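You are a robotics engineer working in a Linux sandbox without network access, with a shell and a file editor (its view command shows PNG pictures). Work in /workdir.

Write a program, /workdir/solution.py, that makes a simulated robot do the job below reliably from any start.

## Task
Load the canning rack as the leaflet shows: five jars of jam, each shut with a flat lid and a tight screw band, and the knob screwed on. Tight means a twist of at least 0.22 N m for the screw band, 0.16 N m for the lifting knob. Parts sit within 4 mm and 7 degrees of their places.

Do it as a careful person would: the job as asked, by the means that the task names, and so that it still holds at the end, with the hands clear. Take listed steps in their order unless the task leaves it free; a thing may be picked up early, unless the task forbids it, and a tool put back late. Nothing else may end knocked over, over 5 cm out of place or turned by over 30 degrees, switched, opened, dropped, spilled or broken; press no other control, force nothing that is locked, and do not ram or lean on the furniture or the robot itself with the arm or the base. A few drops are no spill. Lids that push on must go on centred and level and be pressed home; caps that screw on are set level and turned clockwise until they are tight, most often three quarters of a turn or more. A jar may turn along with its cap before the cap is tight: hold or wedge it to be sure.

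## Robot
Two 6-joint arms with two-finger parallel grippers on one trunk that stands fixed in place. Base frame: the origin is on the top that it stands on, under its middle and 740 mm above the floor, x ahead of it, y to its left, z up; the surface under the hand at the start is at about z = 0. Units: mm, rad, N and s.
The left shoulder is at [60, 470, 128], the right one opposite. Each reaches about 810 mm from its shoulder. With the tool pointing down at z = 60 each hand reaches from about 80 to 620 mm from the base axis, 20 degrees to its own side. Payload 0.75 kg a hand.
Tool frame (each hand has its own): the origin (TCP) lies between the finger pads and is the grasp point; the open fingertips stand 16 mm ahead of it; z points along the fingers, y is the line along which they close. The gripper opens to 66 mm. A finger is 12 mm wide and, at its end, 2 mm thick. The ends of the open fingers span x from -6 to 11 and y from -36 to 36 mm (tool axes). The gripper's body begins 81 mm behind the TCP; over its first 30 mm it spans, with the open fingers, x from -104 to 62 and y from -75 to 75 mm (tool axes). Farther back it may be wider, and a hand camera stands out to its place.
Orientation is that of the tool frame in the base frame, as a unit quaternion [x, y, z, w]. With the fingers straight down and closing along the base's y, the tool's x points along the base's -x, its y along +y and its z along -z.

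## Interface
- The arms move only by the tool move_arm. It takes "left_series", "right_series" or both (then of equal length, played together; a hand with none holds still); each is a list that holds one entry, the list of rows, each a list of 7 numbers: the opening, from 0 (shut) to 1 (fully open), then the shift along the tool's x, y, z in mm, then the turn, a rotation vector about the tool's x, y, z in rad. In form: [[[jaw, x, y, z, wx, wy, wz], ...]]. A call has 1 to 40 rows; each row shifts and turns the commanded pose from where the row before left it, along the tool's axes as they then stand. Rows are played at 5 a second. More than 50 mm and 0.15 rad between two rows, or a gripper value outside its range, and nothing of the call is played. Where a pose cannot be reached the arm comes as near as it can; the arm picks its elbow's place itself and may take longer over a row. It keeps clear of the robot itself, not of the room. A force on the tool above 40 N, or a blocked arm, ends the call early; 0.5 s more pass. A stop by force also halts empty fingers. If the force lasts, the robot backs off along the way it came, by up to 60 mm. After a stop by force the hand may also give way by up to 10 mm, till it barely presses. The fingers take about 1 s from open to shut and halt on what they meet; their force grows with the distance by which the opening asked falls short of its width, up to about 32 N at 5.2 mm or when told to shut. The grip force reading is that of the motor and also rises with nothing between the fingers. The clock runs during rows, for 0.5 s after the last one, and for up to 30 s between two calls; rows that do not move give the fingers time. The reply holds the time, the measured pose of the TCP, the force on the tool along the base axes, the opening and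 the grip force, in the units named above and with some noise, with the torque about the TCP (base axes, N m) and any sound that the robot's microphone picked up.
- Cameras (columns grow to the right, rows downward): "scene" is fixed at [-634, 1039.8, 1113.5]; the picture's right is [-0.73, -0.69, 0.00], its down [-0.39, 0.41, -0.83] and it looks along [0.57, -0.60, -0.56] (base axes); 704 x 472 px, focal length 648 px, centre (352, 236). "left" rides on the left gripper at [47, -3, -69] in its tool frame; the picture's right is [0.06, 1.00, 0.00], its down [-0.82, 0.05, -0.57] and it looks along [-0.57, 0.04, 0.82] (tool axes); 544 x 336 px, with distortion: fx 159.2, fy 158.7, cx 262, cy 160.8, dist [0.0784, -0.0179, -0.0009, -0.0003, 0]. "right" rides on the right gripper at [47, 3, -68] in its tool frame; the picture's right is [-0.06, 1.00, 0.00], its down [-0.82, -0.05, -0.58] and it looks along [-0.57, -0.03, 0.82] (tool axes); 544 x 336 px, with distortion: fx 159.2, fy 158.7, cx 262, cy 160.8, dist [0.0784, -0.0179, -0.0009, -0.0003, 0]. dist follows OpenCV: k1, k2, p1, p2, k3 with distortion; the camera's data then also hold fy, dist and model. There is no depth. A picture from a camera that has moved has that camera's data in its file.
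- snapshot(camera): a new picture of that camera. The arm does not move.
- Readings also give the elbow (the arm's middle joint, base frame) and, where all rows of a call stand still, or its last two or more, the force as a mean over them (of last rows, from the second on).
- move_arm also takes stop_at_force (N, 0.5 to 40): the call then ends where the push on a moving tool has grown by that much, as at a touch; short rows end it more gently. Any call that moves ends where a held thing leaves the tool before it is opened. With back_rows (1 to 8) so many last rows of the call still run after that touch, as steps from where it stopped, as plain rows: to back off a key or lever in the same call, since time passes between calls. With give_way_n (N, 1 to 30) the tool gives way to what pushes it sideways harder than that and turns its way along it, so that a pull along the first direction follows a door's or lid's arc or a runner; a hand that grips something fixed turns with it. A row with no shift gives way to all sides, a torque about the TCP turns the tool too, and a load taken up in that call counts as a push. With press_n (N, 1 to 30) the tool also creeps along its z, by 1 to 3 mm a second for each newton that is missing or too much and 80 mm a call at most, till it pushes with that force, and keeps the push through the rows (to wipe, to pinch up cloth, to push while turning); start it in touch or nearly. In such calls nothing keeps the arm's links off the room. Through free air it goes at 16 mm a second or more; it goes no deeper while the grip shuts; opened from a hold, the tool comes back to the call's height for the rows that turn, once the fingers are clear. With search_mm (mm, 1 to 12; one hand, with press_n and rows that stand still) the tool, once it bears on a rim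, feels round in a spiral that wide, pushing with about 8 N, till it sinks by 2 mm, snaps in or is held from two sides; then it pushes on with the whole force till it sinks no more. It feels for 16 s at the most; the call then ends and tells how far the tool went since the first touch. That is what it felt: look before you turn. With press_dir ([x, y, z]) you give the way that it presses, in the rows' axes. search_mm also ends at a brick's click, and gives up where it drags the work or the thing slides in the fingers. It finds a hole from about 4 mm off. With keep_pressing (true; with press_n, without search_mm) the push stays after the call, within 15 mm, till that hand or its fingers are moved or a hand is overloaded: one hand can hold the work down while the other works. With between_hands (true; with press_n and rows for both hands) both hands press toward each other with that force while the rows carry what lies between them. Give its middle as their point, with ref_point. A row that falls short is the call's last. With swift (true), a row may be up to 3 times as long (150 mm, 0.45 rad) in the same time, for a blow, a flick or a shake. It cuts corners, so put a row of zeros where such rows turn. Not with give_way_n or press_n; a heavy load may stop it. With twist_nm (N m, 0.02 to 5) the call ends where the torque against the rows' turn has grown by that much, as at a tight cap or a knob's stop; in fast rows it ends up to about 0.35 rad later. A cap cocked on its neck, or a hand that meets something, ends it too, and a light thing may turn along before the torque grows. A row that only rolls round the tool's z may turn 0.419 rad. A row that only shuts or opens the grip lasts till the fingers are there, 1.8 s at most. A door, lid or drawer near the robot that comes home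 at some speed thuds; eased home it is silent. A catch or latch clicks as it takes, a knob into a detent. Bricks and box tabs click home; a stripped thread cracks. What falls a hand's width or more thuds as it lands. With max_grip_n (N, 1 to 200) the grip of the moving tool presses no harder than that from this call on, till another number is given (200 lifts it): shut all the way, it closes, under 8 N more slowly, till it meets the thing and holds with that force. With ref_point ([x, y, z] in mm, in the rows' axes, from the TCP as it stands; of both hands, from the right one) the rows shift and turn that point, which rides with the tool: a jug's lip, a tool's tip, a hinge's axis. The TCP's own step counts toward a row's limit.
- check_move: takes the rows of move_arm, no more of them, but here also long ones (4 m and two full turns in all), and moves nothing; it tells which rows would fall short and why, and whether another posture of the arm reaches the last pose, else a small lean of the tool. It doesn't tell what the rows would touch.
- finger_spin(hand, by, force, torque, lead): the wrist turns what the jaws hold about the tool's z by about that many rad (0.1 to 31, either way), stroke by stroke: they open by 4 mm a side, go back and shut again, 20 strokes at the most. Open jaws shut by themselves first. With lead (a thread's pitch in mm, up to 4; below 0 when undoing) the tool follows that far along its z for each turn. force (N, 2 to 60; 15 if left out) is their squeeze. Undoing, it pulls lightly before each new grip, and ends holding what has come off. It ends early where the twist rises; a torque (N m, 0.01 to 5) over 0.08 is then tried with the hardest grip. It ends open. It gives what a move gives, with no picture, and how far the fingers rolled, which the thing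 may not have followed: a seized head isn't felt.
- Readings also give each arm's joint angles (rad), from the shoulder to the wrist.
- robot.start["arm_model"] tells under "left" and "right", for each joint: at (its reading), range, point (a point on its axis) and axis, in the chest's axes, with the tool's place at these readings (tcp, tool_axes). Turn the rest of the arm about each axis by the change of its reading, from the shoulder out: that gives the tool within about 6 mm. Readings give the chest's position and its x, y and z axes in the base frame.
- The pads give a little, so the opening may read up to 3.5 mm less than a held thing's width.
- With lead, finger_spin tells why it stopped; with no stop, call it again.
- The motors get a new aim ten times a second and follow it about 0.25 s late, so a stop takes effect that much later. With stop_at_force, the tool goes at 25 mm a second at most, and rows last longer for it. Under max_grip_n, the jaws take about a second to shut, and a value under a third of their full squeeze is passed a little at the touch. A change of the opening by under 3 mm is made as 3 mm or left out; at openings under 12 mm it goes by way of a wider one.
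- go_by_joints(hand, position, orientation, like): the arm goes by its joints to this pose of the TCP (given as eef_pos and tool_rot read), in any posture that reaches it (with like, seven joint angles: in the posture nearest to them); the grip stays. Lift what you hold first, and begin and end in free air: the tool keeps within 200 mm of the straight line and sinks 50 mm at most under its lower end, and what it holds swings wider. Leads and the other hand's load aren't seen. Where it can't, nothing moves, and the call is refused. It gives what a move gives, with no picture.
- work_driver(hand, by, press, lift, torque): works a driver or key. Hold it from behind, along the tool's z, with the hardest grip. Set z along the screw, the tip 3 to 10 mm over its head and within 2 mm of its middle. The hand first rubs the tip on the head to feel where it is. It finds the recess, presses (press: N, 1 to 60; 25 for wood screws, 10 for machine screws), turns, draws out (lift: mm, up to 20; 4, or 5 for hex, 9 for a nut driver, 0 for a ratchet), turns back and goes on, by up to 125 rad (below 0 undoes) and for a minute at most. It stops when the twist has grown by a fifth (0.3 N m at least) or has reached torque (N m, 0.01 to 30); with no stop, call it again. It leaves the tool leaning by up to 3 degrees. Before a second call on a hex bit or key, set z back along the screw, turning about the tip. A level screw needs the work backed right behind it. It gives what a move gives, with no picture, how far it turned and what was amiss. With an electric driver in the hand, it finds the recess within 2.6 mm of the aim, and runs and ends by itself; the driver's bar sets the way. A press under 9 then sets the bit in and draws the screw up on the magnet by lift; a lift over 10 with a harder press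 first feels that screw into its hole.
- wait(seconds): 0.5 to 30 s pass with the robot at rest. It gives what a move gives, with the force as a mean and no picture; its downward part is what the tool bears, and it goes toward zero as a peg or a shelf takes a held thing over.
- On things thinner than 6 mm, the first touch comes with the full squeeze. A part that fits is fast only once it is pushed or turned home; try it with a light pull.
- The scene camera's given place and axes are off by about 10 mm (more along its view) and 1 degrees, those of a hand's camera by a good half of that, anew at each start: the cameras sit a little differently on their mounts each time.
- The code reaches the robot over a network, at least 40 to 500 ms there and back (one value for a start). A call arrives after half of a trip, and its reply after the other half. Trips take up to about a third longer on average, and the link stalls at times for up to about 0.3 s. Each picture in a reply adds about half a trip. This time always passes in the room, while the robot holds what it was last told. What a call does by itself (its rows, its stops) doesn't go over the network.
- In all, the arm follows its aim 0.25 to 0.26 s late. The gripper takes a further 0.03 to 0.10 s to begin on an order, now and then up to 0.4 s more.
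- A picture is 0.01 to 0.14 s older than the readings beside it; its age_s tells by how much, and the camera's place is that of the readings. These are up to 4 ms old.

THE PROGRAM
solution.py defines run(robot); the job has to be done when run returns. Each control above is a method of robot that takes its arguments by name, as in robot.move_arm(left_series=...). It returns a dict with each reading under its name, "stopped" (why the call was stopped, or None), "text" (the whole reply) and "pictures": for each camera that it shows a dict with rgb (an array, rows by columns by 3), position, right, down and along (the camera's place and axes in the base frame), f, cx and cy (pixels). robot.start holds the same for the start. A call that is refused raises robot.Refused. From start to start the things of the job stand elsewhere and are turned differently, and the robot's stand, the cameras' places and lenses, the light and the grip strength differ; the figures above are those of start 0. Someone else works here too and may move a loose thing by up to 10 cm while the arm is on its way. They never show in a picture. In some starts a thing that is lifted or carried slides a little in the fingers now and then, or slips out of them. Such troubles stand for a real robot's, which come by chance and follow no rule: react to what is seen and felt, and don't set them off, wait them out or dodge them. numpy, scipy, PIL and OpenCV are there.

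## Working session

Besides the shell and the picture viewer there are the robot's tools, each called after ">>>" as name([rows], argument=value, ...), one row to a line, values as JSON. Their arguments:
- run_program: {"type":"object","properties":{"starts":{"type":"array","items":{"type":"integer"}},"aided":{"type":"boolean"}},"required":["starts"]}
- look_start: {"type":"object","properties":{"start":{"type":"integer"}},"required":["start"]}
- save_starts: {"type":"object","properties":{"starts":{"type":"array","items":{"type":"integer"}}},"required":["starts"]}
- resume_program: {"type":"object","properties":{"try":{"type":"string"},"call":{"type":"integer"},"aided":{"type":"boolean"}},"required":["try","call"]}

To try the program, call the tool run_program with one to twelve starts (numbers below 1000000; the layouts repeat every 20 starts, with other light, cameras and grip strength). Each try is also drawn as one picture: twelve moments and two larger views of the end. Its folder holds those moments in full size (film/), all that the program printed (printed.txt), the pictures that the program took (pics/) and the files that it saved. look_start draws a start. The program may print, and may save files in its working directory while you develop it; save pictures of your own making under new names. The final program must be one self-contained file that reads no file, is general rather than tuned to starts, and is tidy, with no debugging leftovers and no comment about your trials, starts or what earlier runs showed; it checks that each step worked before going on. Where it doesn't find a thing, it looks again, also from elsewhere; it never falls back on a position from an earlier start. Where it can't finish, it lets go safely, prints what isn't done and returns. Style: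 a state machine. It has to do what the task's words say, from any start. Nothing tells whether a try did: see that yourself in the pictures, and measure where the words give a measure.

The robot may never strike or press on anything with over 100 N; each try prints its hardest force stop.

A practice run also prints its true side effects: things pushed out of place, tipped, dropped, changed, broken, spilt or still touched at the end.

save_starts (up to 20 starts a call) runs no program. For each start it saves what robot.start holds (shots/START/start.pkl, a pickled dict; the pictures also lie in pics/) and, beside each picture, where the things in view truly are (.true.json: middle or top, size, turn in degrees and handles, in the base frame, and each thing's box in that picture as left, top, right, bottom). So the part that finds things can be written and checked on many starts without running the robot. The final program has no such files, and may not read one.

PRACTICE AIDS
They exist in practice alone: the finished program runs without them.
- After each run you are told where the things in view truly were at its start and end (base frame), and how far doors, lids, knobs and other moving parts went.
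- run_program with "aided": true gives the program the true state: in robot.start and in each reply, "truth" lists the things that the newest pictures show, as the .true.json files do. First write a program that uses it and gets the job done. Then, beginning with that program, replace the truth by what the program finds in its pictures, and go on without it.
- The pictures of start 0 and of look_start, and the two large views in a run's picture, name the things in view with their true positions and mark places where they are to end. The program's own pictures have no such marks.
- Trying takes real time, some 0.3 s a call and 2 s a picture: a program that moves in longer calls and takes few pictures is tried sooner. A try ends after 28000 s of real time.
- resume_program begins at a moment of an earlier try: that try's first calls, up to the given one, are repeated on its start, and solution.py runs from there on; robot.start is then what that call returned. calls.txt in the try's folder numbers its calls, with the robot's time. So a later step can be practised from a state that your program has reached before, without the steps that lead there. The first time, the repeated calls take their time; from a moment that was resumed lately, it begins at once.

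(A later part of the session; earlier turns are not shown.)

View /workdir/v/a.png

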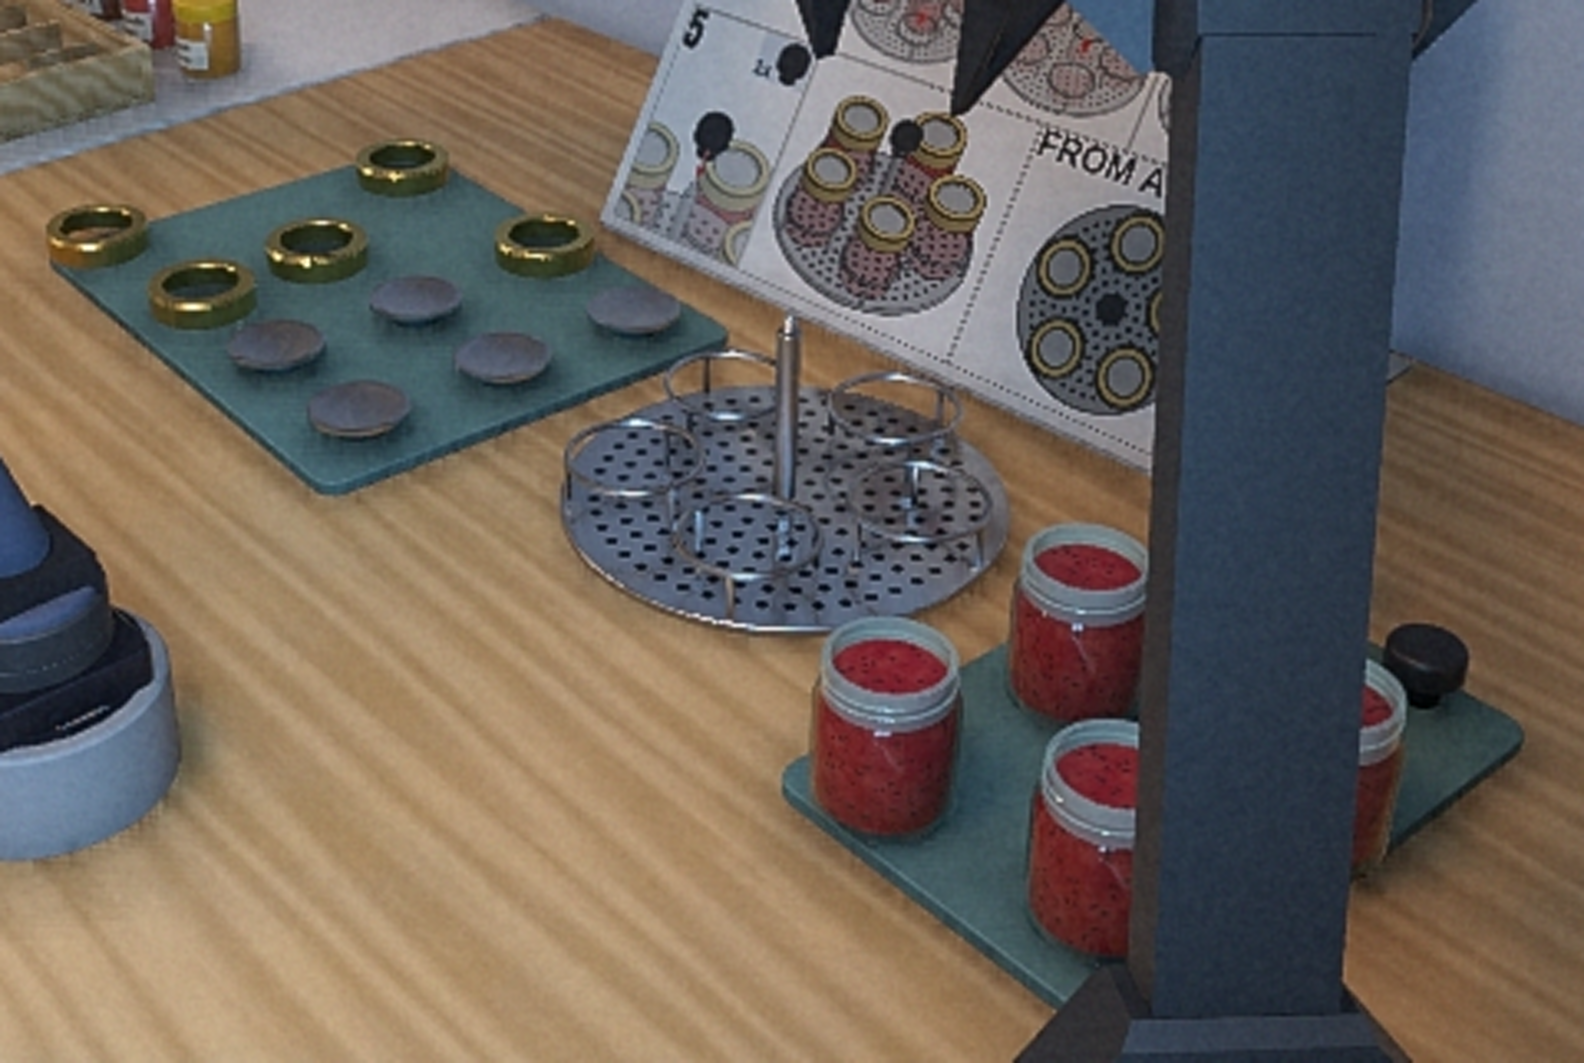

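View /workdir/v/b.png

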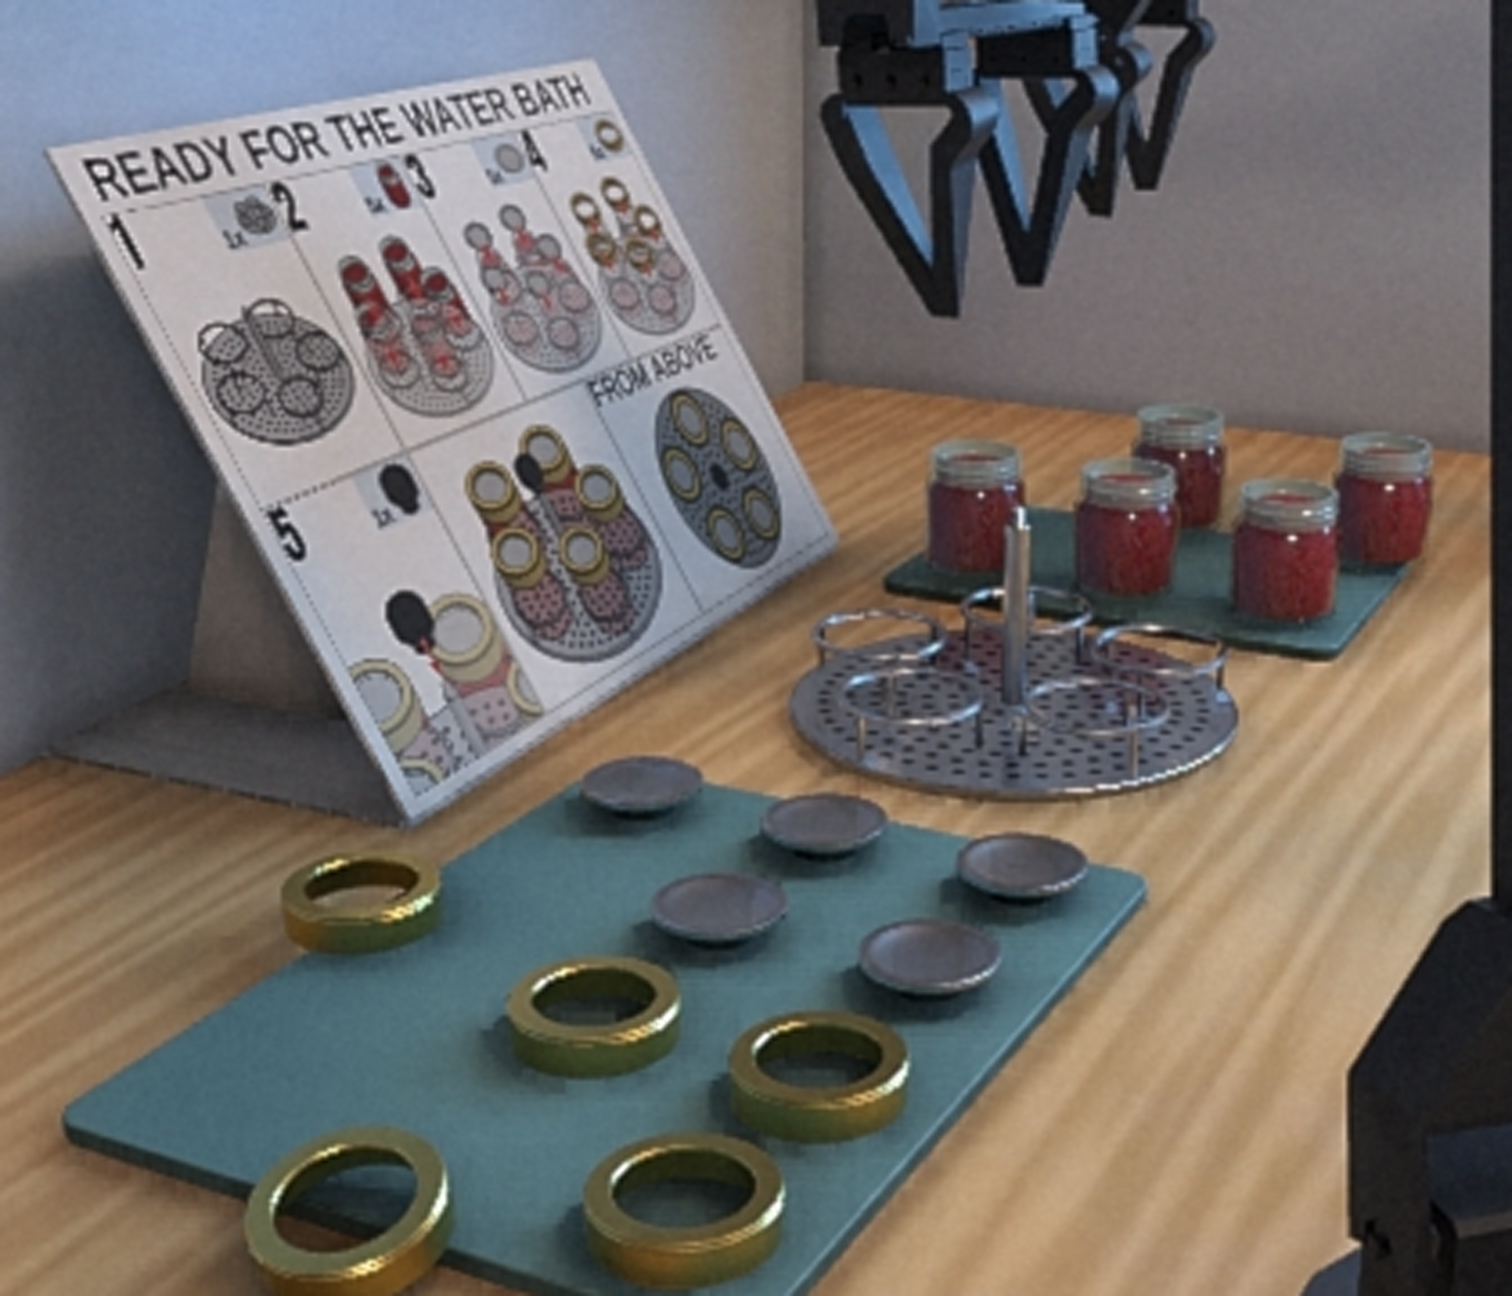

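```bash
cd /workdir; cat > solution.py <<'EOF'
import numpy as np, time, pickle, os, sys
from scipy.spatial.transform import Rotation as Rot
def run(robot):
    print(os.getcwd(), os.listdir('.'), os.path.exists('/workdir/v'), sys.version, [a for a in dir(robot) if not a.startswith('_')])
    print(robot.start.get('truth')[:1] if robot.start.get('truth') else None)
    log=[]
    def show(tag,r,t0):
        print(tag, 'real %.2f'%(time.time()-t0), 't',r['time'], r['right_eef_pos'], r['right_tool_rot'], r['right_contact_force'], r['right_width'], r['stopped'], list(r['pictures'].keys()) if r.get('pictures') else None)
    def mv(tag,rows,**k):
        t0=time.time(); r=robot.move_arm(right_series=[rows],**k); show(tag,r,t0); return r
    r=mv('zero',[[1,0,0,0,0,0,0]])
    print(r['text']); print(r.keys(), type(r['pictures']))
    mv('zero',[[1,0,0,0,0,0,0]])
    mv('down50',[[1,0,0,25,0,0,0]]*2)
    mv('zero',[[1,0,0,0,0,0,0]])
    mv('zero',[[1,0,0,0,0,0,0]])
    for i in range(4): mv('x+2',[[1,2,0,0,0,0,0]])
    for i in range(4): mv('x-2',[[1,-2,0,0,0,0,0]])
    for i in range(3): mv('z-2',[[1,0,0,-2,0,0,0]])
    for i in range(3): mv('z+2',[[1,0,0,2,0,0,0]])
    t0=time.time(); r=robot.snapshot(camera='right'); print(r['text'], r.keys(), time.time()-t0)
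    t0=time.time(); r=robot.wait(seconds=0.5); print(r['text'], r.keys(), time.time()-t0)
    t0=time.time(); r=robot.check_move(right_series=[[[1,0,0,0,0,0,3.0],[1,-500,0,0,0,0,0]]]); print(r['text'], r.keys(), time.time()-t0)
    t0=time.time(); r=robot.go_by_joints(hand='right',position=[330,-200,200],orientation=[0,1,0,0]); print(r['text'], r.keys(), time.time()-t0)
    t0=time.time(); r=robot.finger_spin(hand='right',by=3.0,force=15,torque=0.3,lead=3); print(r['text'], r.keys(), time.time()-t0)
    print(r.get('truth'))
EOF
```

```text
(no output)
```

>>> run_program(starts=[0], aided=true)

```text
start 0: the program ran to its end; ended at 29 s after 24 calls; force stops 0; side effects: none; picture: runs/002_start0/film.png
truly, at the start (base frame, mm): canning rack middle [404.0, -63.0, 50.0], turned -89.0 degrees; canning jar middle [288.0, -244.0, 41.0], turned 36.0 degrees; flat lid middle [291.0, 107.0, 19.0], turned 90.0 degrees; canning jar middle [383.0, -258.0, 41.0], turned 93.0 degrees; flat lid middle [375.0, 107.0, 19.0], turned 90.0 degrees; canning jar middle [492.0, -278.0, 41.0], turned -81.0 degrees; flat lid middle [459.0, 107.0, 19.0], turned 90.0 degrees; canning jar middle [302.0, -349.0, 41.0], turned 93.0 degrees; flat lid middle [291.0, 189.0, 19.0], turned 90.0 degrees; canning jar middle [388.0, -344.0, 41.0], turned 93.0 degrees; flat lid middle [375.0, 189.0, 19.0], turned 90.0 degrees; screw band middle [326.0, 266.0, 16.0], turned 90.0 degrees; screw band middle [510.0, 205.0, 13.0], turned 21.0 degrees; screw band middle [451.0, 306.0, 16.0], turned -166.0 degrees; screw band middle [461.0, 401.0, 13.0], turned -116.0 degrees; screw band middle [304.0, 370.0, 16.0], turned -16.0 degrees
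truly, at the end (base frame, mm): canning rack middle [404.0, -63.0, 50.0], turned -89.0 degrees; canning jar middle [288.0, -244.0, 41.0], turned 36.0 degrees; flat lid middle [291.0, 107.0, 19.0], turned 90.0 degrees; canning jar middle [383.0, -258.0, 41.0], turned 93.0 degrees; flat lid middle [375.0, 107.0, 19.0], turned 90.0 degrees; canning jar middle [492.0, -278.0, 41.0], turned -81.0 degrees; flat lid middle [459.0, 107.0, 19.0], turned 90.0 degrees; canning jar middle [302.0, -349.0, 41.0], turned 93.0 degrees; flat lid middle [291.0, 189.0, 19.0], turned 90.0 degrees; canning jar middle [388.0, -344.0, 41.0], turned 93.0 degrees; flat lid middle [375.0, 189.0, 19.0], turned 90.0 degrees; screw band middle [326.0, 266.0, 16.0], turned 90.0 degrees; screw band middle [510.0, 205.0, 13.0], turned 21.0 degrees; screw band middle [451.0, 306.0, 16.0], turned -166.0 degrees; screw band middle [461.0, 401.0, 13.0], turned -116.0 degrees; screw band middle [304.0, 370.0, 16.0], turned -16.0 degrees
ft_finger_force', 'left_joint angles', 'left_elbow', 'right_eef_pos', 'right_tool_rot', 'right_contact_force', 'right_mean force', 'right_moment', 'right_width', 'right_finger_force', 'right_joint angles', 'right_elbow', 'chest position', 'chest axes', 'fingers rolled', 'strokes', 'truth', 'pictures']) 3.731846809387207
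[{'name': 'canning rack', 'centre': [404.0, -63.0, 50.0], 'size': [208.0, 208.0, 100.0], 'yaw': -89.0, 'tilt': 0, 'foot_top_z': [0.0, 100.0]}, {'name': 'canning jar', 'centre': [288.0, -244.0, 41.0], 'size': [55.0, 55.0, 66.0], 'yaw': 36.0, 'tilt': 0, 'foot_top_z': [8.0, 74.0]}, {'name': 'flat lid', 'centre': [291.0, 107.0, 19.0], 'size': [50.0, 50.0, 5.0], 'yaw': 90.0, 'tilt': 0, 'foot_top_z': [16.0, 21.0]}, {'name': 'canning jar', 'centre': [383.0, -258.0, 41.0], 'size': [55.0, 55.0, 66.0], 'yaw': 93.0, 'tilt': 0, 'foot_top_z': [8.0, 74.0]}, {'name': 'flat lid', 'centre': [375.0, 107.0, 19.0], 'size': [50.0, 50.0, 5.0], 'yaw': 90.0, 'tilt': 0, 'foot_top_z': [16.0, 21.0]}, {'name': 'canning jar', 'centre': [492.0, -278.0, 41.0], 'size': [55.0, 55.0, 66.0], 'yaw': -81.0, 'tilt': 0, 'foot_top_z': [8.0, 74.0]}, {'name': 'flat lid', 'centre': [459.0, 107.0, 19.0], 'size': [50.0, 50.0, 5.0], 'yaw': 90.0, 'tilt': 0, 'foot_top_z': [16.0, 21.0]}, {'name': 'canning jar', 'centre': [302.0, -349.0, 41.0], 'size': [55.0, 55.0, 66.0], 'yaw': 93.0, 'tilt': 0, 'foot_top_z': [8.0, 74.0]}, {'name': 'flat lid', 'centre': [291.0, 189.0, 19.0], 'size': [50.0, 50.0, 5.0], 'yaw': 90.0, 'tilt': 0, 'foot_top_z': [16.0, 21.0]}, {'name': 'canning jar', 'centre': [388.0, -344.0, 41.0], 'size': [55.0, 55.0, 66.0], 'yaw': 93.0, 'tilt': 0, 'foot_top_z': [8.0, 74.0]}, {'name': 'flat lid', 'centre': [375.0, 189.0, 19.0], 'size': [50.0, 50.0, 5.0], 'yaw': 90.0, 'tilt': 0, 'foot_top_z': [16.0, 21.0]}, {'name': 'screw band', 'centre': [326.0, 266.0, 16.0], 'size': [57.0, 57.0, 15.0], 'yaw': 90.0, 'tilt': 0, 'foot_top_z': [8.0, 23.0]}, {'name': 'screw band', 'centre': [510.0, 205.0, 13.0], 'size': [57.0, 57.0, 15.0], 'yaw': 21.0, 'tilt': 13, 'foot_top_z': [-2.0, 29.0]}, {'name': 'screw band', 'centre': [451.0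, 306.0, 16.0], 'size': [57.0, 57.0, 15.0], 'yaw': -166.0, 'tilt': 0, 'foot_top_z': [8.0, 23.0]}, {'name': 'screw band', 'centre': [461.0, 401.0, 13.0], 'size': [57.0, 57.0, 15.0], 'yaw': -116.0, 'tilt': 12, 'foot_top_z': [-2.0, 29.0]}, {'name': 'screw band', 'centre': [304.0, 370.0, 16.0], 'size': [57.0, 57.0, 15.0], 'yaw': -16.0, 'tilt': 0, 'foot_top_z': [8.0, 23.0]}]
```

```bash
cd /workdir; ls runs/002_start0 runs/002_start0/*/ | head -60; head -c 9000 runs/002_start0/printed.txt; cat runs/002_start0/calls.txt | head -30
```

```text
runs/002_start0:
calls.txt
film
film.png
pics
printed.txt
solution.py

runs/002_start0/film/:
00_0s.png
01_5s.png
02_5s.png
03_11s.png
04_11s.png
05_16s.png
06_16s.png
07_22s.png
08_22s.png
09_29s.png
10_29s.png
11_29s.png

runs/002_start0/pics/:
000_left.json
000_left.png
000_right.json
000_right.png
000_scene.json
000_scene.png
023_right.json
023_right.png
/workdir/runs/002_start0 ['.link', 'solution.py', 'printed.txt', 'pics'] True 3.13.15 (main, Aug  5 2026, 12:25:43) [GCC 15.3.0] ['Refused', 'start']
[{'name': 'canning rack', 'centre': [404.0, -63.0, 50.0], 'size': [208.0, 208.0, 100.0], 'yaw': -89.0, 'tilt': 0, 'foot_top_z': [0.0, 100.0]}]
zero real 0.67 t 0.9 [310.8, -167.2, 250.5] [-0.003, 1.0, -0.006, -0.005] [-1.2, -2.6, -2.6] 66.0 None None
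time: 0.9
left_eef_pos: [324.6, 137.6, 249.6]
left_tool_rot: [0.003, 1.0, 0.005, -0.005]
left_contact_force: [-2.0, 2.6, -0.9]
left_mean force: [-1.94, 2.5, -1.98]
left_moment: [-0.19, -0.06, -0.03]
left_width: 66.0
left_finger_force: 0.1
left_joint angles: [0.897, 0.25, 0.0, 1.171, 0.002, 1.738, 0.892]
left_elbow: [142.1, 367.0, 403.7]
right_eef_pos: [310.8, -167.2, 250.5]
right_tool_rot: [-0.003, 1.0, -0.006, -0.005]
right_contact_force: [-1.2, -2.6, -2.6]
right_mean force: [-1.53, -2.59, -2.85]
right_moment: [0.21, -0.11, 0.01]
right_width: 66.0
right_finger_force: 0.1
right_joint angles: [0.88, 0.131, 0.0, 1.332, 0.0, 1.695, 0.874]
right_elbow: [122.0, -393.9, 418.0]
right joints allow a turn about the tool's z of: [2.094, -3.84]
chest position: [0.1, 0.1, 128.1]
chest axes: [[1.0, 0.0, 0.0], [0.0, 1.0, 0.0], [0.0, 0.0, 1.0]]
dict_keys(['stopped', 'text', 'time', 'left_eef_pos', 'left_tool_rot', 'left_contact_force', 'left_mean force', 'left_moment', 'left_width', 'left_finger_force', 'left_joint angles', 'left_elbow', 'right_eef_pos', 'right_tool_rot', 'right_contact_force', 'right_mean force', 'right_moment', 'right_width', 'right_finger_force', 'right_joint angles', 'right_elbow', "right joints allow a turn about the tool's z of", 'chest position', 'chest axes', 'truth', 'pictures']) <class 'dict'>
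zero real 0.68 t 2.0 [310.8, -167.2, 250.5] [-0.003, 1.0, -0.006, -0.004] [-1.8, -2.0, -2.0] 66.0 None None
down50 real 0.84 t 3.3 [310.9, -167.0, 200.5] [-0.003, 1.0, -0.008, -0.007] [6.6, 7.4, 3.4] 66.0 None None
zero real 0.68 t 4.3 [310.7, -166.9, 199.9] [-0.003, 1.0, -0.009, -0.007] [6.1, 8.2, 3.2] 66.0 None None
zero real 0.73 t 5.4 [310.7, -166.9, 199.8] [-0.003, 1.0, -0.009, -0.007] [6.0, 6.5, 3.2] 66.0 None None
x+2 real 0.95 t 6.5 [308.9, -166.8, 198.6] [-0.002, 1.0, -0.01, -0.008] [7.8, 9.3, 3.5] 66.0 None None
x+2 real 0.69 t 7.6 [307.4, -166.0, 198.2] [-0.003, 1.0, -0.011, -0.008] [7.8, 9.4, 3.6] 66.0 None None
x+2 real 0.72 t 8.7 [305.3, -165.8, 197.2] [-0.003, 1.0, -0.011, -0.009] [8.3, 10.6, 3.6] 66.0 None None
x+2 real 0.69 t 9.8 [304.9, -165.7, 196.9] [-0.003, 1.0, -0.011, -0.009] [8.4, 11.0, 3.6] 66.0 None None
x-2 real 0.70 t 10.8 [304.6, -165.6, 196.6] [-0.003, 1.0, -0.011, -0.009] [5.7, 7.0, 1.1] 66.0 None None
x-2 real 0.82 t 11.9 [305.0, -166.0, 196.7] [-0.003, 1.0, -0.011, -0.009] [3.6, 4.3, 0.2] 66.0 None None
x-2 real 0.69 t 12.9 [306.5, -167.1, 197.0] [-0.003, 1.0, -0.01, -0.009] [-1.4, -0.4, -4.2] 66.0 None None
x-2 real 0.67 t 14.0 [307.5, -167.2, 197.5] [-0.003, 1.0, -0.01, -0.008] [-4.4, -5.4, -4.3] 66.0 None None
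z-2 real 0.67 t 15.0 [308.2, -167.1, 200.3] [-0.003, 1.0, -0.009, -0.007] [-4.8, -6.3, -5.4] 66.0 None None
z-2 real 0.66 t 16.1 [308.0, -167.3, 201.6] [-0.003, 1.0, -0.01, -0.007] [-3.2, -3.9, -5.7] 66.0 None None
z-2 real 0.91 t 17.1 [308.5, -167.0, 204.2] [-0.003, 1.0, -0.009, -0.006] [-5.3, -5.2, -5.4] 66.0 None None
z+2 real 0.75 t 18.2 [309.5, -167.4, 204.4] [-0.003, 1.0, -0.008, -0.006] [0.0, 0.5, 1.4] 66.0 None None
z+2 real 0.71 t 19.3 [309.9, -166.7, 204.2] [-0.003, 1.0, -0.006, -0.004] [2.3, 2.7, 2.9] 66.0 None None
z+2 real 0.69 t 20.4 [310.2, -166.3, 202.5] [-0.003, 1.0, -0.005, -0.004] [2.9, 3.9, 5.0] 66.0 None None
taken dict_keys(['stopped', 'text', 'taken', 'truth', 'pictures']) 1.0599989891052246
time: 22.2
left_eef_pos: [324.7, 137.6, 249.5]
left_tool_rot: [0.003, 1.0, 0.006, -0.006]
left_contact_force: [-1.1, 0.6, -0.4]
left_mean force: [-0.56, 0.98, -0.45]
left_moment: [-0.06, 0.01, 0.0]
left_width: 66.0
left_finger_force: 0.1
left_joint angles: [0.897, 0.25, 0.0, 1.169, 0.002, 1.74, 0.892]
left_elbow: [142.1, 367.0, 403.7]
right_eef_pos: [310.2, -166.5, 202.2]
right_tool_rot: [-0.003, 1.0, -0.006, -0.004]
right_contact_force: [2.9, 3.5, 3.3]
right_mean force: [2.96, 4.11, 4.09]
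right_moment: [-0.19, 0.17, -0.02]
right_width: 66.0
right_finger_force: 0.1
right_joint angles: [0.881, 0.126, 0.0, 1.499, 0.0, 1.531, 0.876]
right_elbow: [121.0, -394.9, 418.2]
chest position: [0.1, 0.1, 128.1]
chest axes: [[1.0, 0.0, 0.0], [0.0, 1.0, 0.0], [0.0, 0.0, 1.0]] dict_keys(['stopped', 'text', 'time', 'left_eef_pos', 'left_tool_rot', 'left_contact_force', 'left_mean force', 'left_moment', 'left_width', 'left_finger_force', 'left_joint angles', 'left_elbow', 'right_eef_pos', 'right_tool_rot', 'right_contact_force', 'right_mean force', 'right_moment', 'right_width', 'right_finger_force', 'right_joint angles', 'right_elbow', 'chest position', 'chest axes', 'truth', 'pictures']) 1.0549426078796387
right hand would fall short: row 1, 2 (row 1: joint 6 at its end (1 is at the shoulder); short by 2.0 mm and 0.803 rad; another posture of the arm reaches the last pose) dict_keys(['stopped', 'text', 'right hand would fall short', 'truth', 'pictures']) 0.5756614208221436
time: 23.7
left_eef_pos: [324.7, 137.6, 249.5]
left_tool_rot: [0.003, 1.0, 0.006, -0.006]
left_contact_force: [-1.2, 1.8, -0.8]
left_moment: [-0.05, 0.0, 0.01]
left_width: 66.0
left_finger_force: 0.0
left_joint angles: [0.897, 0.25, 0.0, 1.169, 0.002, 1.74, 0.892]
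left_elbow: [142.1, 367.0, 403.7]
right_eef_pos: [330.4, -198.7, 190.4]
right_tool_rot: [0.0, 1.0, -0.011, -0.01]
right_contact_force: [8.8, 9.5, 2.5]
right_moment: [-0.12, 0.21, -0.04]
right_width: 66.0
right_finger_force: 0.0
right_joint angles: [0.787, 0.103, 0.0, 1.569, 0.0, 1.497, 0.787]
right_elbow: [124.0, -406.0, 420.0]
chest position: [0.1, 0.1, 128.1]
chest axes: [[1.0, 0.0, 0.0], [0.0, 1.0, 0.0], [0.0, 0.0, 1.0]] dict_keys(['stopped', 'text', 'time', 'left_eef_pos', 'left_tool_rot', 'left_contact_force', 'left_moment', 'left_width', 'left_finger_force', 'left_joint angles', 'left_elbow', 'right_eef_pos', 'right_tool_rot', 'right_contact_force', 'right_moment', 'right_width', 'right_finger_force', 'right_joint angles', 'right_elbow', 'chest position', 'chest axes', 'truth', 'pictures']) 0.779874324798584
time: 29.1
left_eef_pos: [324.7, 137.6, 249.4]
left_tool_rot: [0.003, 1.0, 0.007, -0.006]
left_contact_force: [-0.7, 0.7, 0.4]
left_mean force: [-0.41, 0.82, -0.36]
left_moment: [-0.04, -0.04, 0.02]
left_width: 66.0
left_finger_force: 0.0
left_joint angles: [0.897, 0.25, 0.0, 1.169, 0.002, 1.74, 0.892]
left_elbow: [142.1, 367.0, 403.7]
right_eef_pos: [330.1, -199.2, 190.5]
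right_tool_rot: [0.0, 1.0, -0.011, -0.01]
right_contact_force: [5.9, 7.3, 1.8]
right_mean force: [5.96, 6.27, 1.8]
right_moment: [-0.09, 0.06, -0.04]
right_width: 0.0
right_finger_force: 13.0
right_joint angles: [0.787, 0.101, 0.0, 1.571, 0.0, 1.497, 0.787]
right_elbow: [123.0, -405.9, 420.0]
chest position: [0.1, 0.1, 128.1]
chest axes: [[1.0, 0.0, 0.0], [0.0, 1.0, 0.0], [0.0, 0.0, 1.0]]
fingers rolled: 0.0
strokes: 0
stopped: the jaws are shut, and hold nothing dict_keys(['stopped', 'text', 'time', 'left_eef_pos', 'left_tool_rot', 'left_contact_force', 'left_mean force', 'left_moment', 'left_width', 'left_finger_force', 'left_joint angles', 'left_elbow', 'right_eef_pos', 'right_tool_rot', 'right_contact_force', 'right_mean force', 'right_moment', 'right_width', 'right_finger_force', 'right_joint angles', 'right_elbow', 'chest position', 'chest axes', 'fingers rolled', 'strokes', 'truth', 'pictures']) 3.731846809387207
[{'name': 'canning rack', 'centre': [404.0, -63.0, 50.0], 'size': [208.0, 208.0, 100.0], 'yaw': -89.0, 'tilt': 0, 'foot_top_z': [0.0, 100.0]}, {'name': 'canning jar', 'centre': [288.0, -244.0, 41.0], 'size': [55.0, 55.0, 66.0], 'yaw': 36.0, 'tilt': 0, 'foot_top_z': [8.0, 74.0]}, {'name': 'flat lid', 'centre': [291.0, 107.0, 19.0], 'size': [50.0, 50.0, 5.0], 'yaw': 90.0, 'tilt': 0, 'foot_top_z': [16.0, 21.0]}, {'name': 'canning jar', 'centre': [383.0, -258.0, 41.0], 'size': [55.0, 55.0, 66.0], 'yaw': 93.0, 'tilt': 0, 'foot_top_z': [8.0, 74.0]}, {'name': 'flat lid', 'centre': [375.0, 107.0, 19.0], 'size': [50.0, 50.0, 5.0], 'yaw': 90.0, 'tilt': 0, 'foot_top_z': [16.0, 21.0]}, {'name': 'canning jar', 'centre': [492.0, -278.0, 41.0], 'size': [55.0, 55.0, 66.0], 'yaw': -81.0, 'tilt': 0, 'foot_top_z': [8.0, 74.0]}, {'name': 'flat lid', 'centre': [459.0, 107.0,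 19.0], 'size': [50.0, 50.0, 5.0], 'yaw': 90.0, 'tilt': 0, 'foot_top_z': [16.0, 21.0]}, {'name': 'canning jar', 'centre': [302.0, -349.0, 41.0], 'size': [55.0, 55.0, 66.0], 'yaw': 93.0, 'tilt': 0, 'foot_top_z': [8.0, 74.0]}, {'name': 'flat lid', 'centre': [291.0, 189.0, 19.0], 'size': [50.0, 50.0, 5.0], 'yaw': 90.0, 'tilt': 0, 'foot_top_z': [16.0, 21.0]}, {'name': 'canning jar', 'centre': [388.0, -344.0, 41.0], 'size': [55.0, 55.0, 66.0], 'yaw': 93.0, 'tilt': 0, 'foot_top_z': [8.0, 74.0]}, {'name': 'flat lid', 'centre': [375.0,1 0.9 s move_arm
2 2.0 s move_arm
3 3.3 s move_arm
4 4.3 s move_arm
5 5.4 s move_arm
6 6.5 s move_arm
7 7.6 s move_arm
8 8.7 s move_arm
9 9.8 s move_arm
10 10.8 s move_arm
11 11.9 s move_arm
12 12.9 s move_arm
13 14.0 s move_arm
14 15.0 s move_arm
15 16.1 s move_arm
16 17.1 s move_arm
17 18.2 s move_arm
18 19.3 s move_arm
19 20.4 s move_arm
20 20.7 s snapshot
21 22.2 s wait
22 22.6 s check_move
23 23.7 s go_by_joints
24 29.1 s finger_spin
```

```bash
cd /workdir; mkdir -p dev
cat > dev/lib0.py <<'EOF'
import numpy as np, pickle, time
from scipy.spatial.transform import Rotation as Rot
DOWN=np.diag([-1.,1,-1])
def Rz(a): return Rot.from_rotvec([0,0,a]).as_matrix()
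def rv(v): return Rot.from_rotvec(v).as_matrix()
class Dev:
    def __init__(s,robot):
        s.r=robot; s.last=robot.start; s.log=[]; s.shots=[]; s.cmd={}; s.jaw={'left':1.,'right':1.}
        s.model=robot.start.get('arm_model')
    def rec(s,tag,r):
        s.last=r
        s.log.append(dict(tag=tag,cmd={h:(p.copy(),R.copy()) for h,(p,R) in s.cmd.items()},jaw=dict(s.jaw),r={k:v for k,v in r.items() if k not in('pictures','text')}))
        return r
    def joints(s,h,p,R):
        r=s.r.go_by_joints(hand=h,position=[float(x) for x in p],orientation=[float(x) for x in Rot.from_matrix(R).as_quat()])
        s.cmd[h]=(np.array(p,float),R.copy()); return s.rec('joints',r)
    def rows(s,h,p,R,step=30,astep=0.14,n=None):
        p0,R0=s.cmd[h]; p=np.array(p,float); w=Rot.from_matrix(R0.T@R).as_rotvec()
        n=n or max(1,int(np.ceil(max(np.linalg.norm(p-p0)/step,np.linalg.norm(w)/astep))))
        rows=[]
        for i in range(n):
            Ri=R0@rv(w*i/n); rows.append([s.jaw[h],*map(float,Ri.T@(p-p0)/n),*map(float,w/n)])
        s.cmd[h]=(p,R.copy()); return rows
    def go(s,tag='go',still=2,step=30,kw={},**t):
        n=max(1,*[int(np.ceil(max(np.linalg.norm(np.array(p)-s.cmd[h][0])/step,Rot.from_matrix(s.cmd[h][1].T@R).magnitude()/0.14))) for h,(p,R) in t.items()])
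        a={h+'_series':[s.rows(h,p,R,n=n)+[[s.jaw[h],0,0,0,0,0,0]]*still] for h,(p,R) in t.items()}
        return s.rec(tag,s.r.move_arm(**a,**kw))
    def snap(s,cam,tag=''):
        r=s.r.snapshot(camera=cam)
        s.shots.append(dict(tag=tag,cam=cam,pic=r['pictures'][cam],r={k:v for k,v in s.last.items() if k not in('pictures','text')},truth=r.get('truth'),cmd=dict(s.cmd)))
    def save(s): pickle.dump(dict(log=s.log,shots=s.shots,model=s.model),open('data.pkl','wb'))
EOF
cat > solution.py <<'EOF'
import sys; sys.path.insert(0,'/workdir/dev')
from lib0 import *
def run(robot):
    d=Dev(robot)
    T=robot.start['truth']
    get=lambda n:[np.array(t['centre']) for t in T if t['name']==n]
    rack=get('canning rack')[0]
    d.joints('left',[230,200,200],DOWN); d.joints('right',[200,-200,200],DOWN)
    d.go(left=([150,200,110],DOWN@Rz(0)),right=([120,-180,130],DOWN))
    for j in [1,.87,.76,.5,.25,0,1]:
        d.jaw={'left':j,'right':j}
        d.go(left=d.cmd['left'],right=d.cmd['right'],still=6)
        d.snap('left','open'); d.snap('right','open')
    d.go(left=([230,250,220],DOWN),right=([200,-250,220],DOWN))
    for h,sg in (('right',-1),('left',1)):
        for a in [0,-0.7,-1.4,0.7,1.4]:
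            d.go(**{h:([rack[0],rack[1],170],DOWN@Rz(a))}); d.snap(h,'roll')
        for k in range(5):
            a=k*2*np.pi/5
            d.go(**{h:([rack[0]+72*np.cos(a),rack[1]+72*np.sin(a),140],DOWN)}); d.snap(h,'ring')
        d.go(**{h:([300,sg*280,200],DOWN)}); d.snap(h,'high')
    for n,h,zs in (('canning jar','right',(150,115)),('flat lid','left',(110,60)),('screw band','left',(110,62))):
        for c in get(n)[:2]:
            for z in zs:
                d.go(**{h:([c[0],c[1],z],DOWN)}); d.snap(h,n)
            d.go(**{h:([c[0],c[1],150],DOWN)})
    d.go(right=([470,-380,150],DOWN)); d.snap('right','knob')
    d.go(right=([300,-250,200],DOWN),left=([300,250,200],DOWN))
    rng=np.random.default_rng(0)
    for base in ({'left':[300,250,200],'right':[300,-250,200]},{'left':[480,200,160],'right':[380,-100,160]},{'left':[380,30,160],'right':[250,-330,160]}):
        for i in range(25):
            s=[2,5,10][i%3]
            d.go('fric',**{h:(np.array(base[h])+rng.normal(0,s,3),DOWN@rv(rng.normal(0,s*0.006,3))) for h in base})
    d.save()
EOF
```

```text
(no output)
```

>>> run_program(starts=[0,3], aided=true)

```text
start 0: the program ran to its end; ended at 256 s after 177 calls; force stops 0; side effects: none; picture: runs/003_start0/film.png
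truly, at the start (base frame, mm): canning rack middle [404.0, -63.0, 50.0], turned -89.0 degrees; canning jar middle [288.0, -244.0, 41.0], turned 36.0 degrees; flat lid middle [291.0, 107.0, 19.0], turned 90.0 degrees; canning jar middle [383.0, -258.0, 41.0], turned 93.0 degrees; flat lid middle [375.0, 107.0, 19.0], turned 90.0 degrees; canning jar middle [492.0, -278.0, 41.0], turned -81.0 degrees; flat lid middle [459.0, 107.0, 19.0], turned 90.0 degrees; canning jar middle [302.0, -349.0, 41.0], turned 93.0 degrees; flat lid middle [291.0, 189.0, 19.0], turned 90.0 degrees; canning jar middle [388.0, -344.0, 41.0], turned 93.0 degrees; flat lid middle [375.0, 189.0, 19.0], turned 90.0 degrees; screw band middle [326.0, 266.0, 16.0], turned 90.0 degrees; screw band middle [510.0, 205.0, 13.0], turned 21.0 degrees; screw band middle [451.0, 306.0, 16.0], turned -166.0 degrees; screw band middle [461.0, 401.0, 13.0], turned -116.0 degrees; screw band middle [304.0, 370.0, 16.0], turned -16.0 degrees
truly, at the end (base frame, mm): canning rack middle [404.0, -63.0, 50.0], turned -89.0 degrees; canning jar middle [288.0, -244.0, 41.0], turned 36.0 degrees; flat lid middle [291.0, 107.0, 19.0], turned 90.0 degrees; canning jar middle [383.0, -258.0, 41.0], turned 93.0 degrees; flat lid middle [375.0, 107.0, 19.0], turned 90.0 degrees; canning jar middle [492.0, -278.0, 41.0], turned -81.0 degrees; flat lid middle [459.0, 107.0, 19.0], turned 90.0 degrees; canning jar middle [302.0, -349.0, 41.0], turned 93.0 degrees; flat lid middle [291.0, 189.0, 19.0], turned 90.0 degrees; canning jar middle [388.0, -344.0, 41.0], turned 93.0 degrees; flat lid middle [375.0, 189.0, 19.0], turned 90.0 degrees; screw band middle [326.0, 266.0, 16.0], turned 90.0 degrees; screw band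 middle [510.0, 205.0, 13.0], turned 21.0 degrees; screw band middle [451.0, 306.0, 16.0], turned -166.0 degrees; screw band middle [461.0, 401.0, 13.0], turned -116.0 degrees; screw band middle [304.0, 370.0, 16.0], turned -16.0 degrees

start 3: the program ran to its end; ended at 209 s after 177 calls; force stops 0; side effects: none; picture: runs/003_start3/film.png
truly, at the start (base frame, mm): canning rack middle [371.0, -35.0, 50.0], turned -93.0 degrees; canning jar middle [286.0, -203.0, 41.0], turned 88.0 degrees; flat lid middle [297.0, 154.0, 19.0], turned 87.0 degrees; canning jar middle [372.0, -206.0, 41.0], turned 88.0 degrees; flat lid middle [381.0, 149.0, 19.0], turned 87.0 degrees; canning jar middle [458.0, -209.0, 41.0], turned 88.0 degrees; flat lid middle [465.0, 145.0, 19.0], turned 87.0 degrees; canning jar middle [260.0, -317.0, 41.0], turned 20.0 degrees; flat lid middle [301.0, 235.0, 19.0], turned 87.0 degrees; canning jar middle [381.0, -333.0, 41.0], turned 56.0 degrees; flat lid middle [385.0, 231.0, 19.0], turned 87.0 degrees; screw band middle [305.0, 317.0, 16.0], turned 87.0 degrees; screw band middle [389.0, 313.0, 16.0], turned 87.0 degrees; screw band middle [510.0, 274.0, 16.0], turned -118.0 degrees; screw band middle [310.0, 399.0, 16.0], turned 87.0 degrees; screw band middle [396.0, 439.0, 14.0], turned 66.0 degrees
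truly, at the end (base frame, mm): canning rack middle [371.0, -35.0, 50.0], turned -93.0 degrees; canning jar middle [286.0, -203.0, 41.0], turned 88.0 degrees; flat lid middle [297.0, 154.0, 19.0], turned 87.0 degrees; canning jar middle [372.0, -206.0, 41.0], turned 88.0 degrees; flat lid middle [381.0, 149.0, 19.0], turned 87.0 degrees; canning jar middle [458.0, -209.0, 41.0], turned 88.0 degrees; flat lid middle [465.0, 145.0, 19.0], turned 87.0 degrees; canning jar middle [260.0, -317.0, 41.0], turned 20.0 degrees; flat lid middle [301.0, 235.0, 19.0], turned 87.0 degrees; canning jar middle [381.0, -333.0, 41.0], turned 56.0 degrees; flat lid middle [385.0, 231.0, 19.0], turned 87.0 degrees; screw band middle [305.0, 317.0, 16.0], turned 87.0 degrees; screw band middle [389.0, 313.0, 16.0], turned 87.0 degrees; screw band middle [510.0, 274.0, 16.0], turned -118.0 degrees; screw band middle [310.0, 399.0, 16.0], turned 87.0 degrees; screw band middle [396.0, 439.0, 14.0], turned 66.0 degrees
```

```bash
cd /workdir; ls -la --time-style=full-iso runs/*/data.pkl runs/*/solution.py
```

```text
-rw-r--r-- 1 agent agent     1761 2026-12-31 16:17:28.939065697 +0000 runs/002_start0/solution.py
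-rw-r--r-- 1 agent agent 27520355 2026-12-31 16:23:12.631819396 +0000 runs/003_start0/data.pkl
-rw-r--r-- 1 agent agent     1776 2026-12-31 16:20:34.624773189 +0000 runs/003_start0/solution.py
-rw-r--r-- 1 agent agent 27523621 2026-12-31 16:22:55.639818775 +0000 runs/003_start3/data.pkl
-rw-r--r-- 1 agent agent     1776 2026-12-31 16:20:34.028243065 +0000 runs/003_start3/solution.py
```

```bash
cd /workdir; cat > dev/sheet.py <<'EOF'
import cv2, numpy as np
def sheet(ims,path,cols=3,scale=1.0,labels=None,flip=True):
    out=[]
    for i,im in enumerate(ims):
        im=np.ascontiguousarray(im[::-1,::-1] if flip else im)
        if scale!=1: im=cv2.resize(im,None,fx=scale,fy=scale,interpolation=cv2.INTER_CUBIC if scale>1 else cv2.INTER_AREA)
        if im.ndim==2: im=np.dstack([im]*3)
        im=np.ascontiguousarray(im[:,:,::-1])
        cv2.putText(im,str(labels[i] if labels else i),(5,18),0,0.55,(0,255,255),1)
        out.append(im)
    H=max(o.shape[0] for o in out); W=max(o.shape[1] for o in out)
    out=[np.pad(o,((0,H-o.shape[0]),(0,W-o.shape[1]),(0,0))) for o in out]
    while len(out)%cols: out.append(np.zeros_like(out[0]))
    cv2.imwrite(path,np.vstack([np.hstack(out[i:i+cols]) for i in range(0,len(out),cols)]))
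EOF
python3 -c "
import sys; sys.path.insert(0,'dev')
from sheet import *; import pickle
D=pickle.load(open('runs/003_start0/data.pkl','rb')); S=D['shots']
print([(i,s['tag'],s['cam'][0]) for i,s in enumerate(S)])
ix=[0,6,10,14,16,19,36,37,40,41,45,48]
sheet([S[i]['pic']['rgb'] for i in ix],'v/a.png',labels=ix)
"
```

```text
[(0, 'open', 'l'), (1, 'open', 'r'), (2, 'open', 'l'), (3, 'open', 'r'), (4, 'open', 'l'), (5, 'open', 'r'), (6, 'open', 'l'), (7, 'open', 'r'), (8, 'open', 'l'), (9, 'open', 'r'), (10, 'open', 'l'), (11, 'open', 'r'), (12, 'open', 'l'), (13, 'open', 'r'), (14, 'roll', 'r'), (15, 'roll', 'r'), (16, 'roll', 'r'), (17, 'roll', 'r'), (18, 'roll', 'r'), (19, 'ring', 'r'), (20, 'ring', 'r'), (21, 'ring', 'r'), (22, 'ring', 'r'), (23, 'ring', 'r'), (24, 'high', 'r'), (25, 'roll', 'l'), (26, 'roll', 'l'), (27, 'roll', 'l'), (28, 'roll', 'l'), (29, 'roll', 'l'), (30, 'ring', 'l'), (31, 'ring', 'l'), (32, 'ring', 'l'), (33, 'ring', 'l'), (34, 'ring', 'l'), (35, 'high', 'l'), (36, 'canning jar', 'r'), (37, 'canning jar', 'r'), (38, 'canning jar', 'r'), (39, 'canning jar', 'r'), (40, 'flat lid', 'l'), (41, 'flat lid', 'l'), (42, 'flat lid', 'l'), (43, 'flat lid', 'l'), (44, 'screw band', 'l'), (45, 'screw band', 'l'), (46, 'screw band', 'l'), (47, 'screw band', 'l'), (48, 'knob', 'r')]
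```

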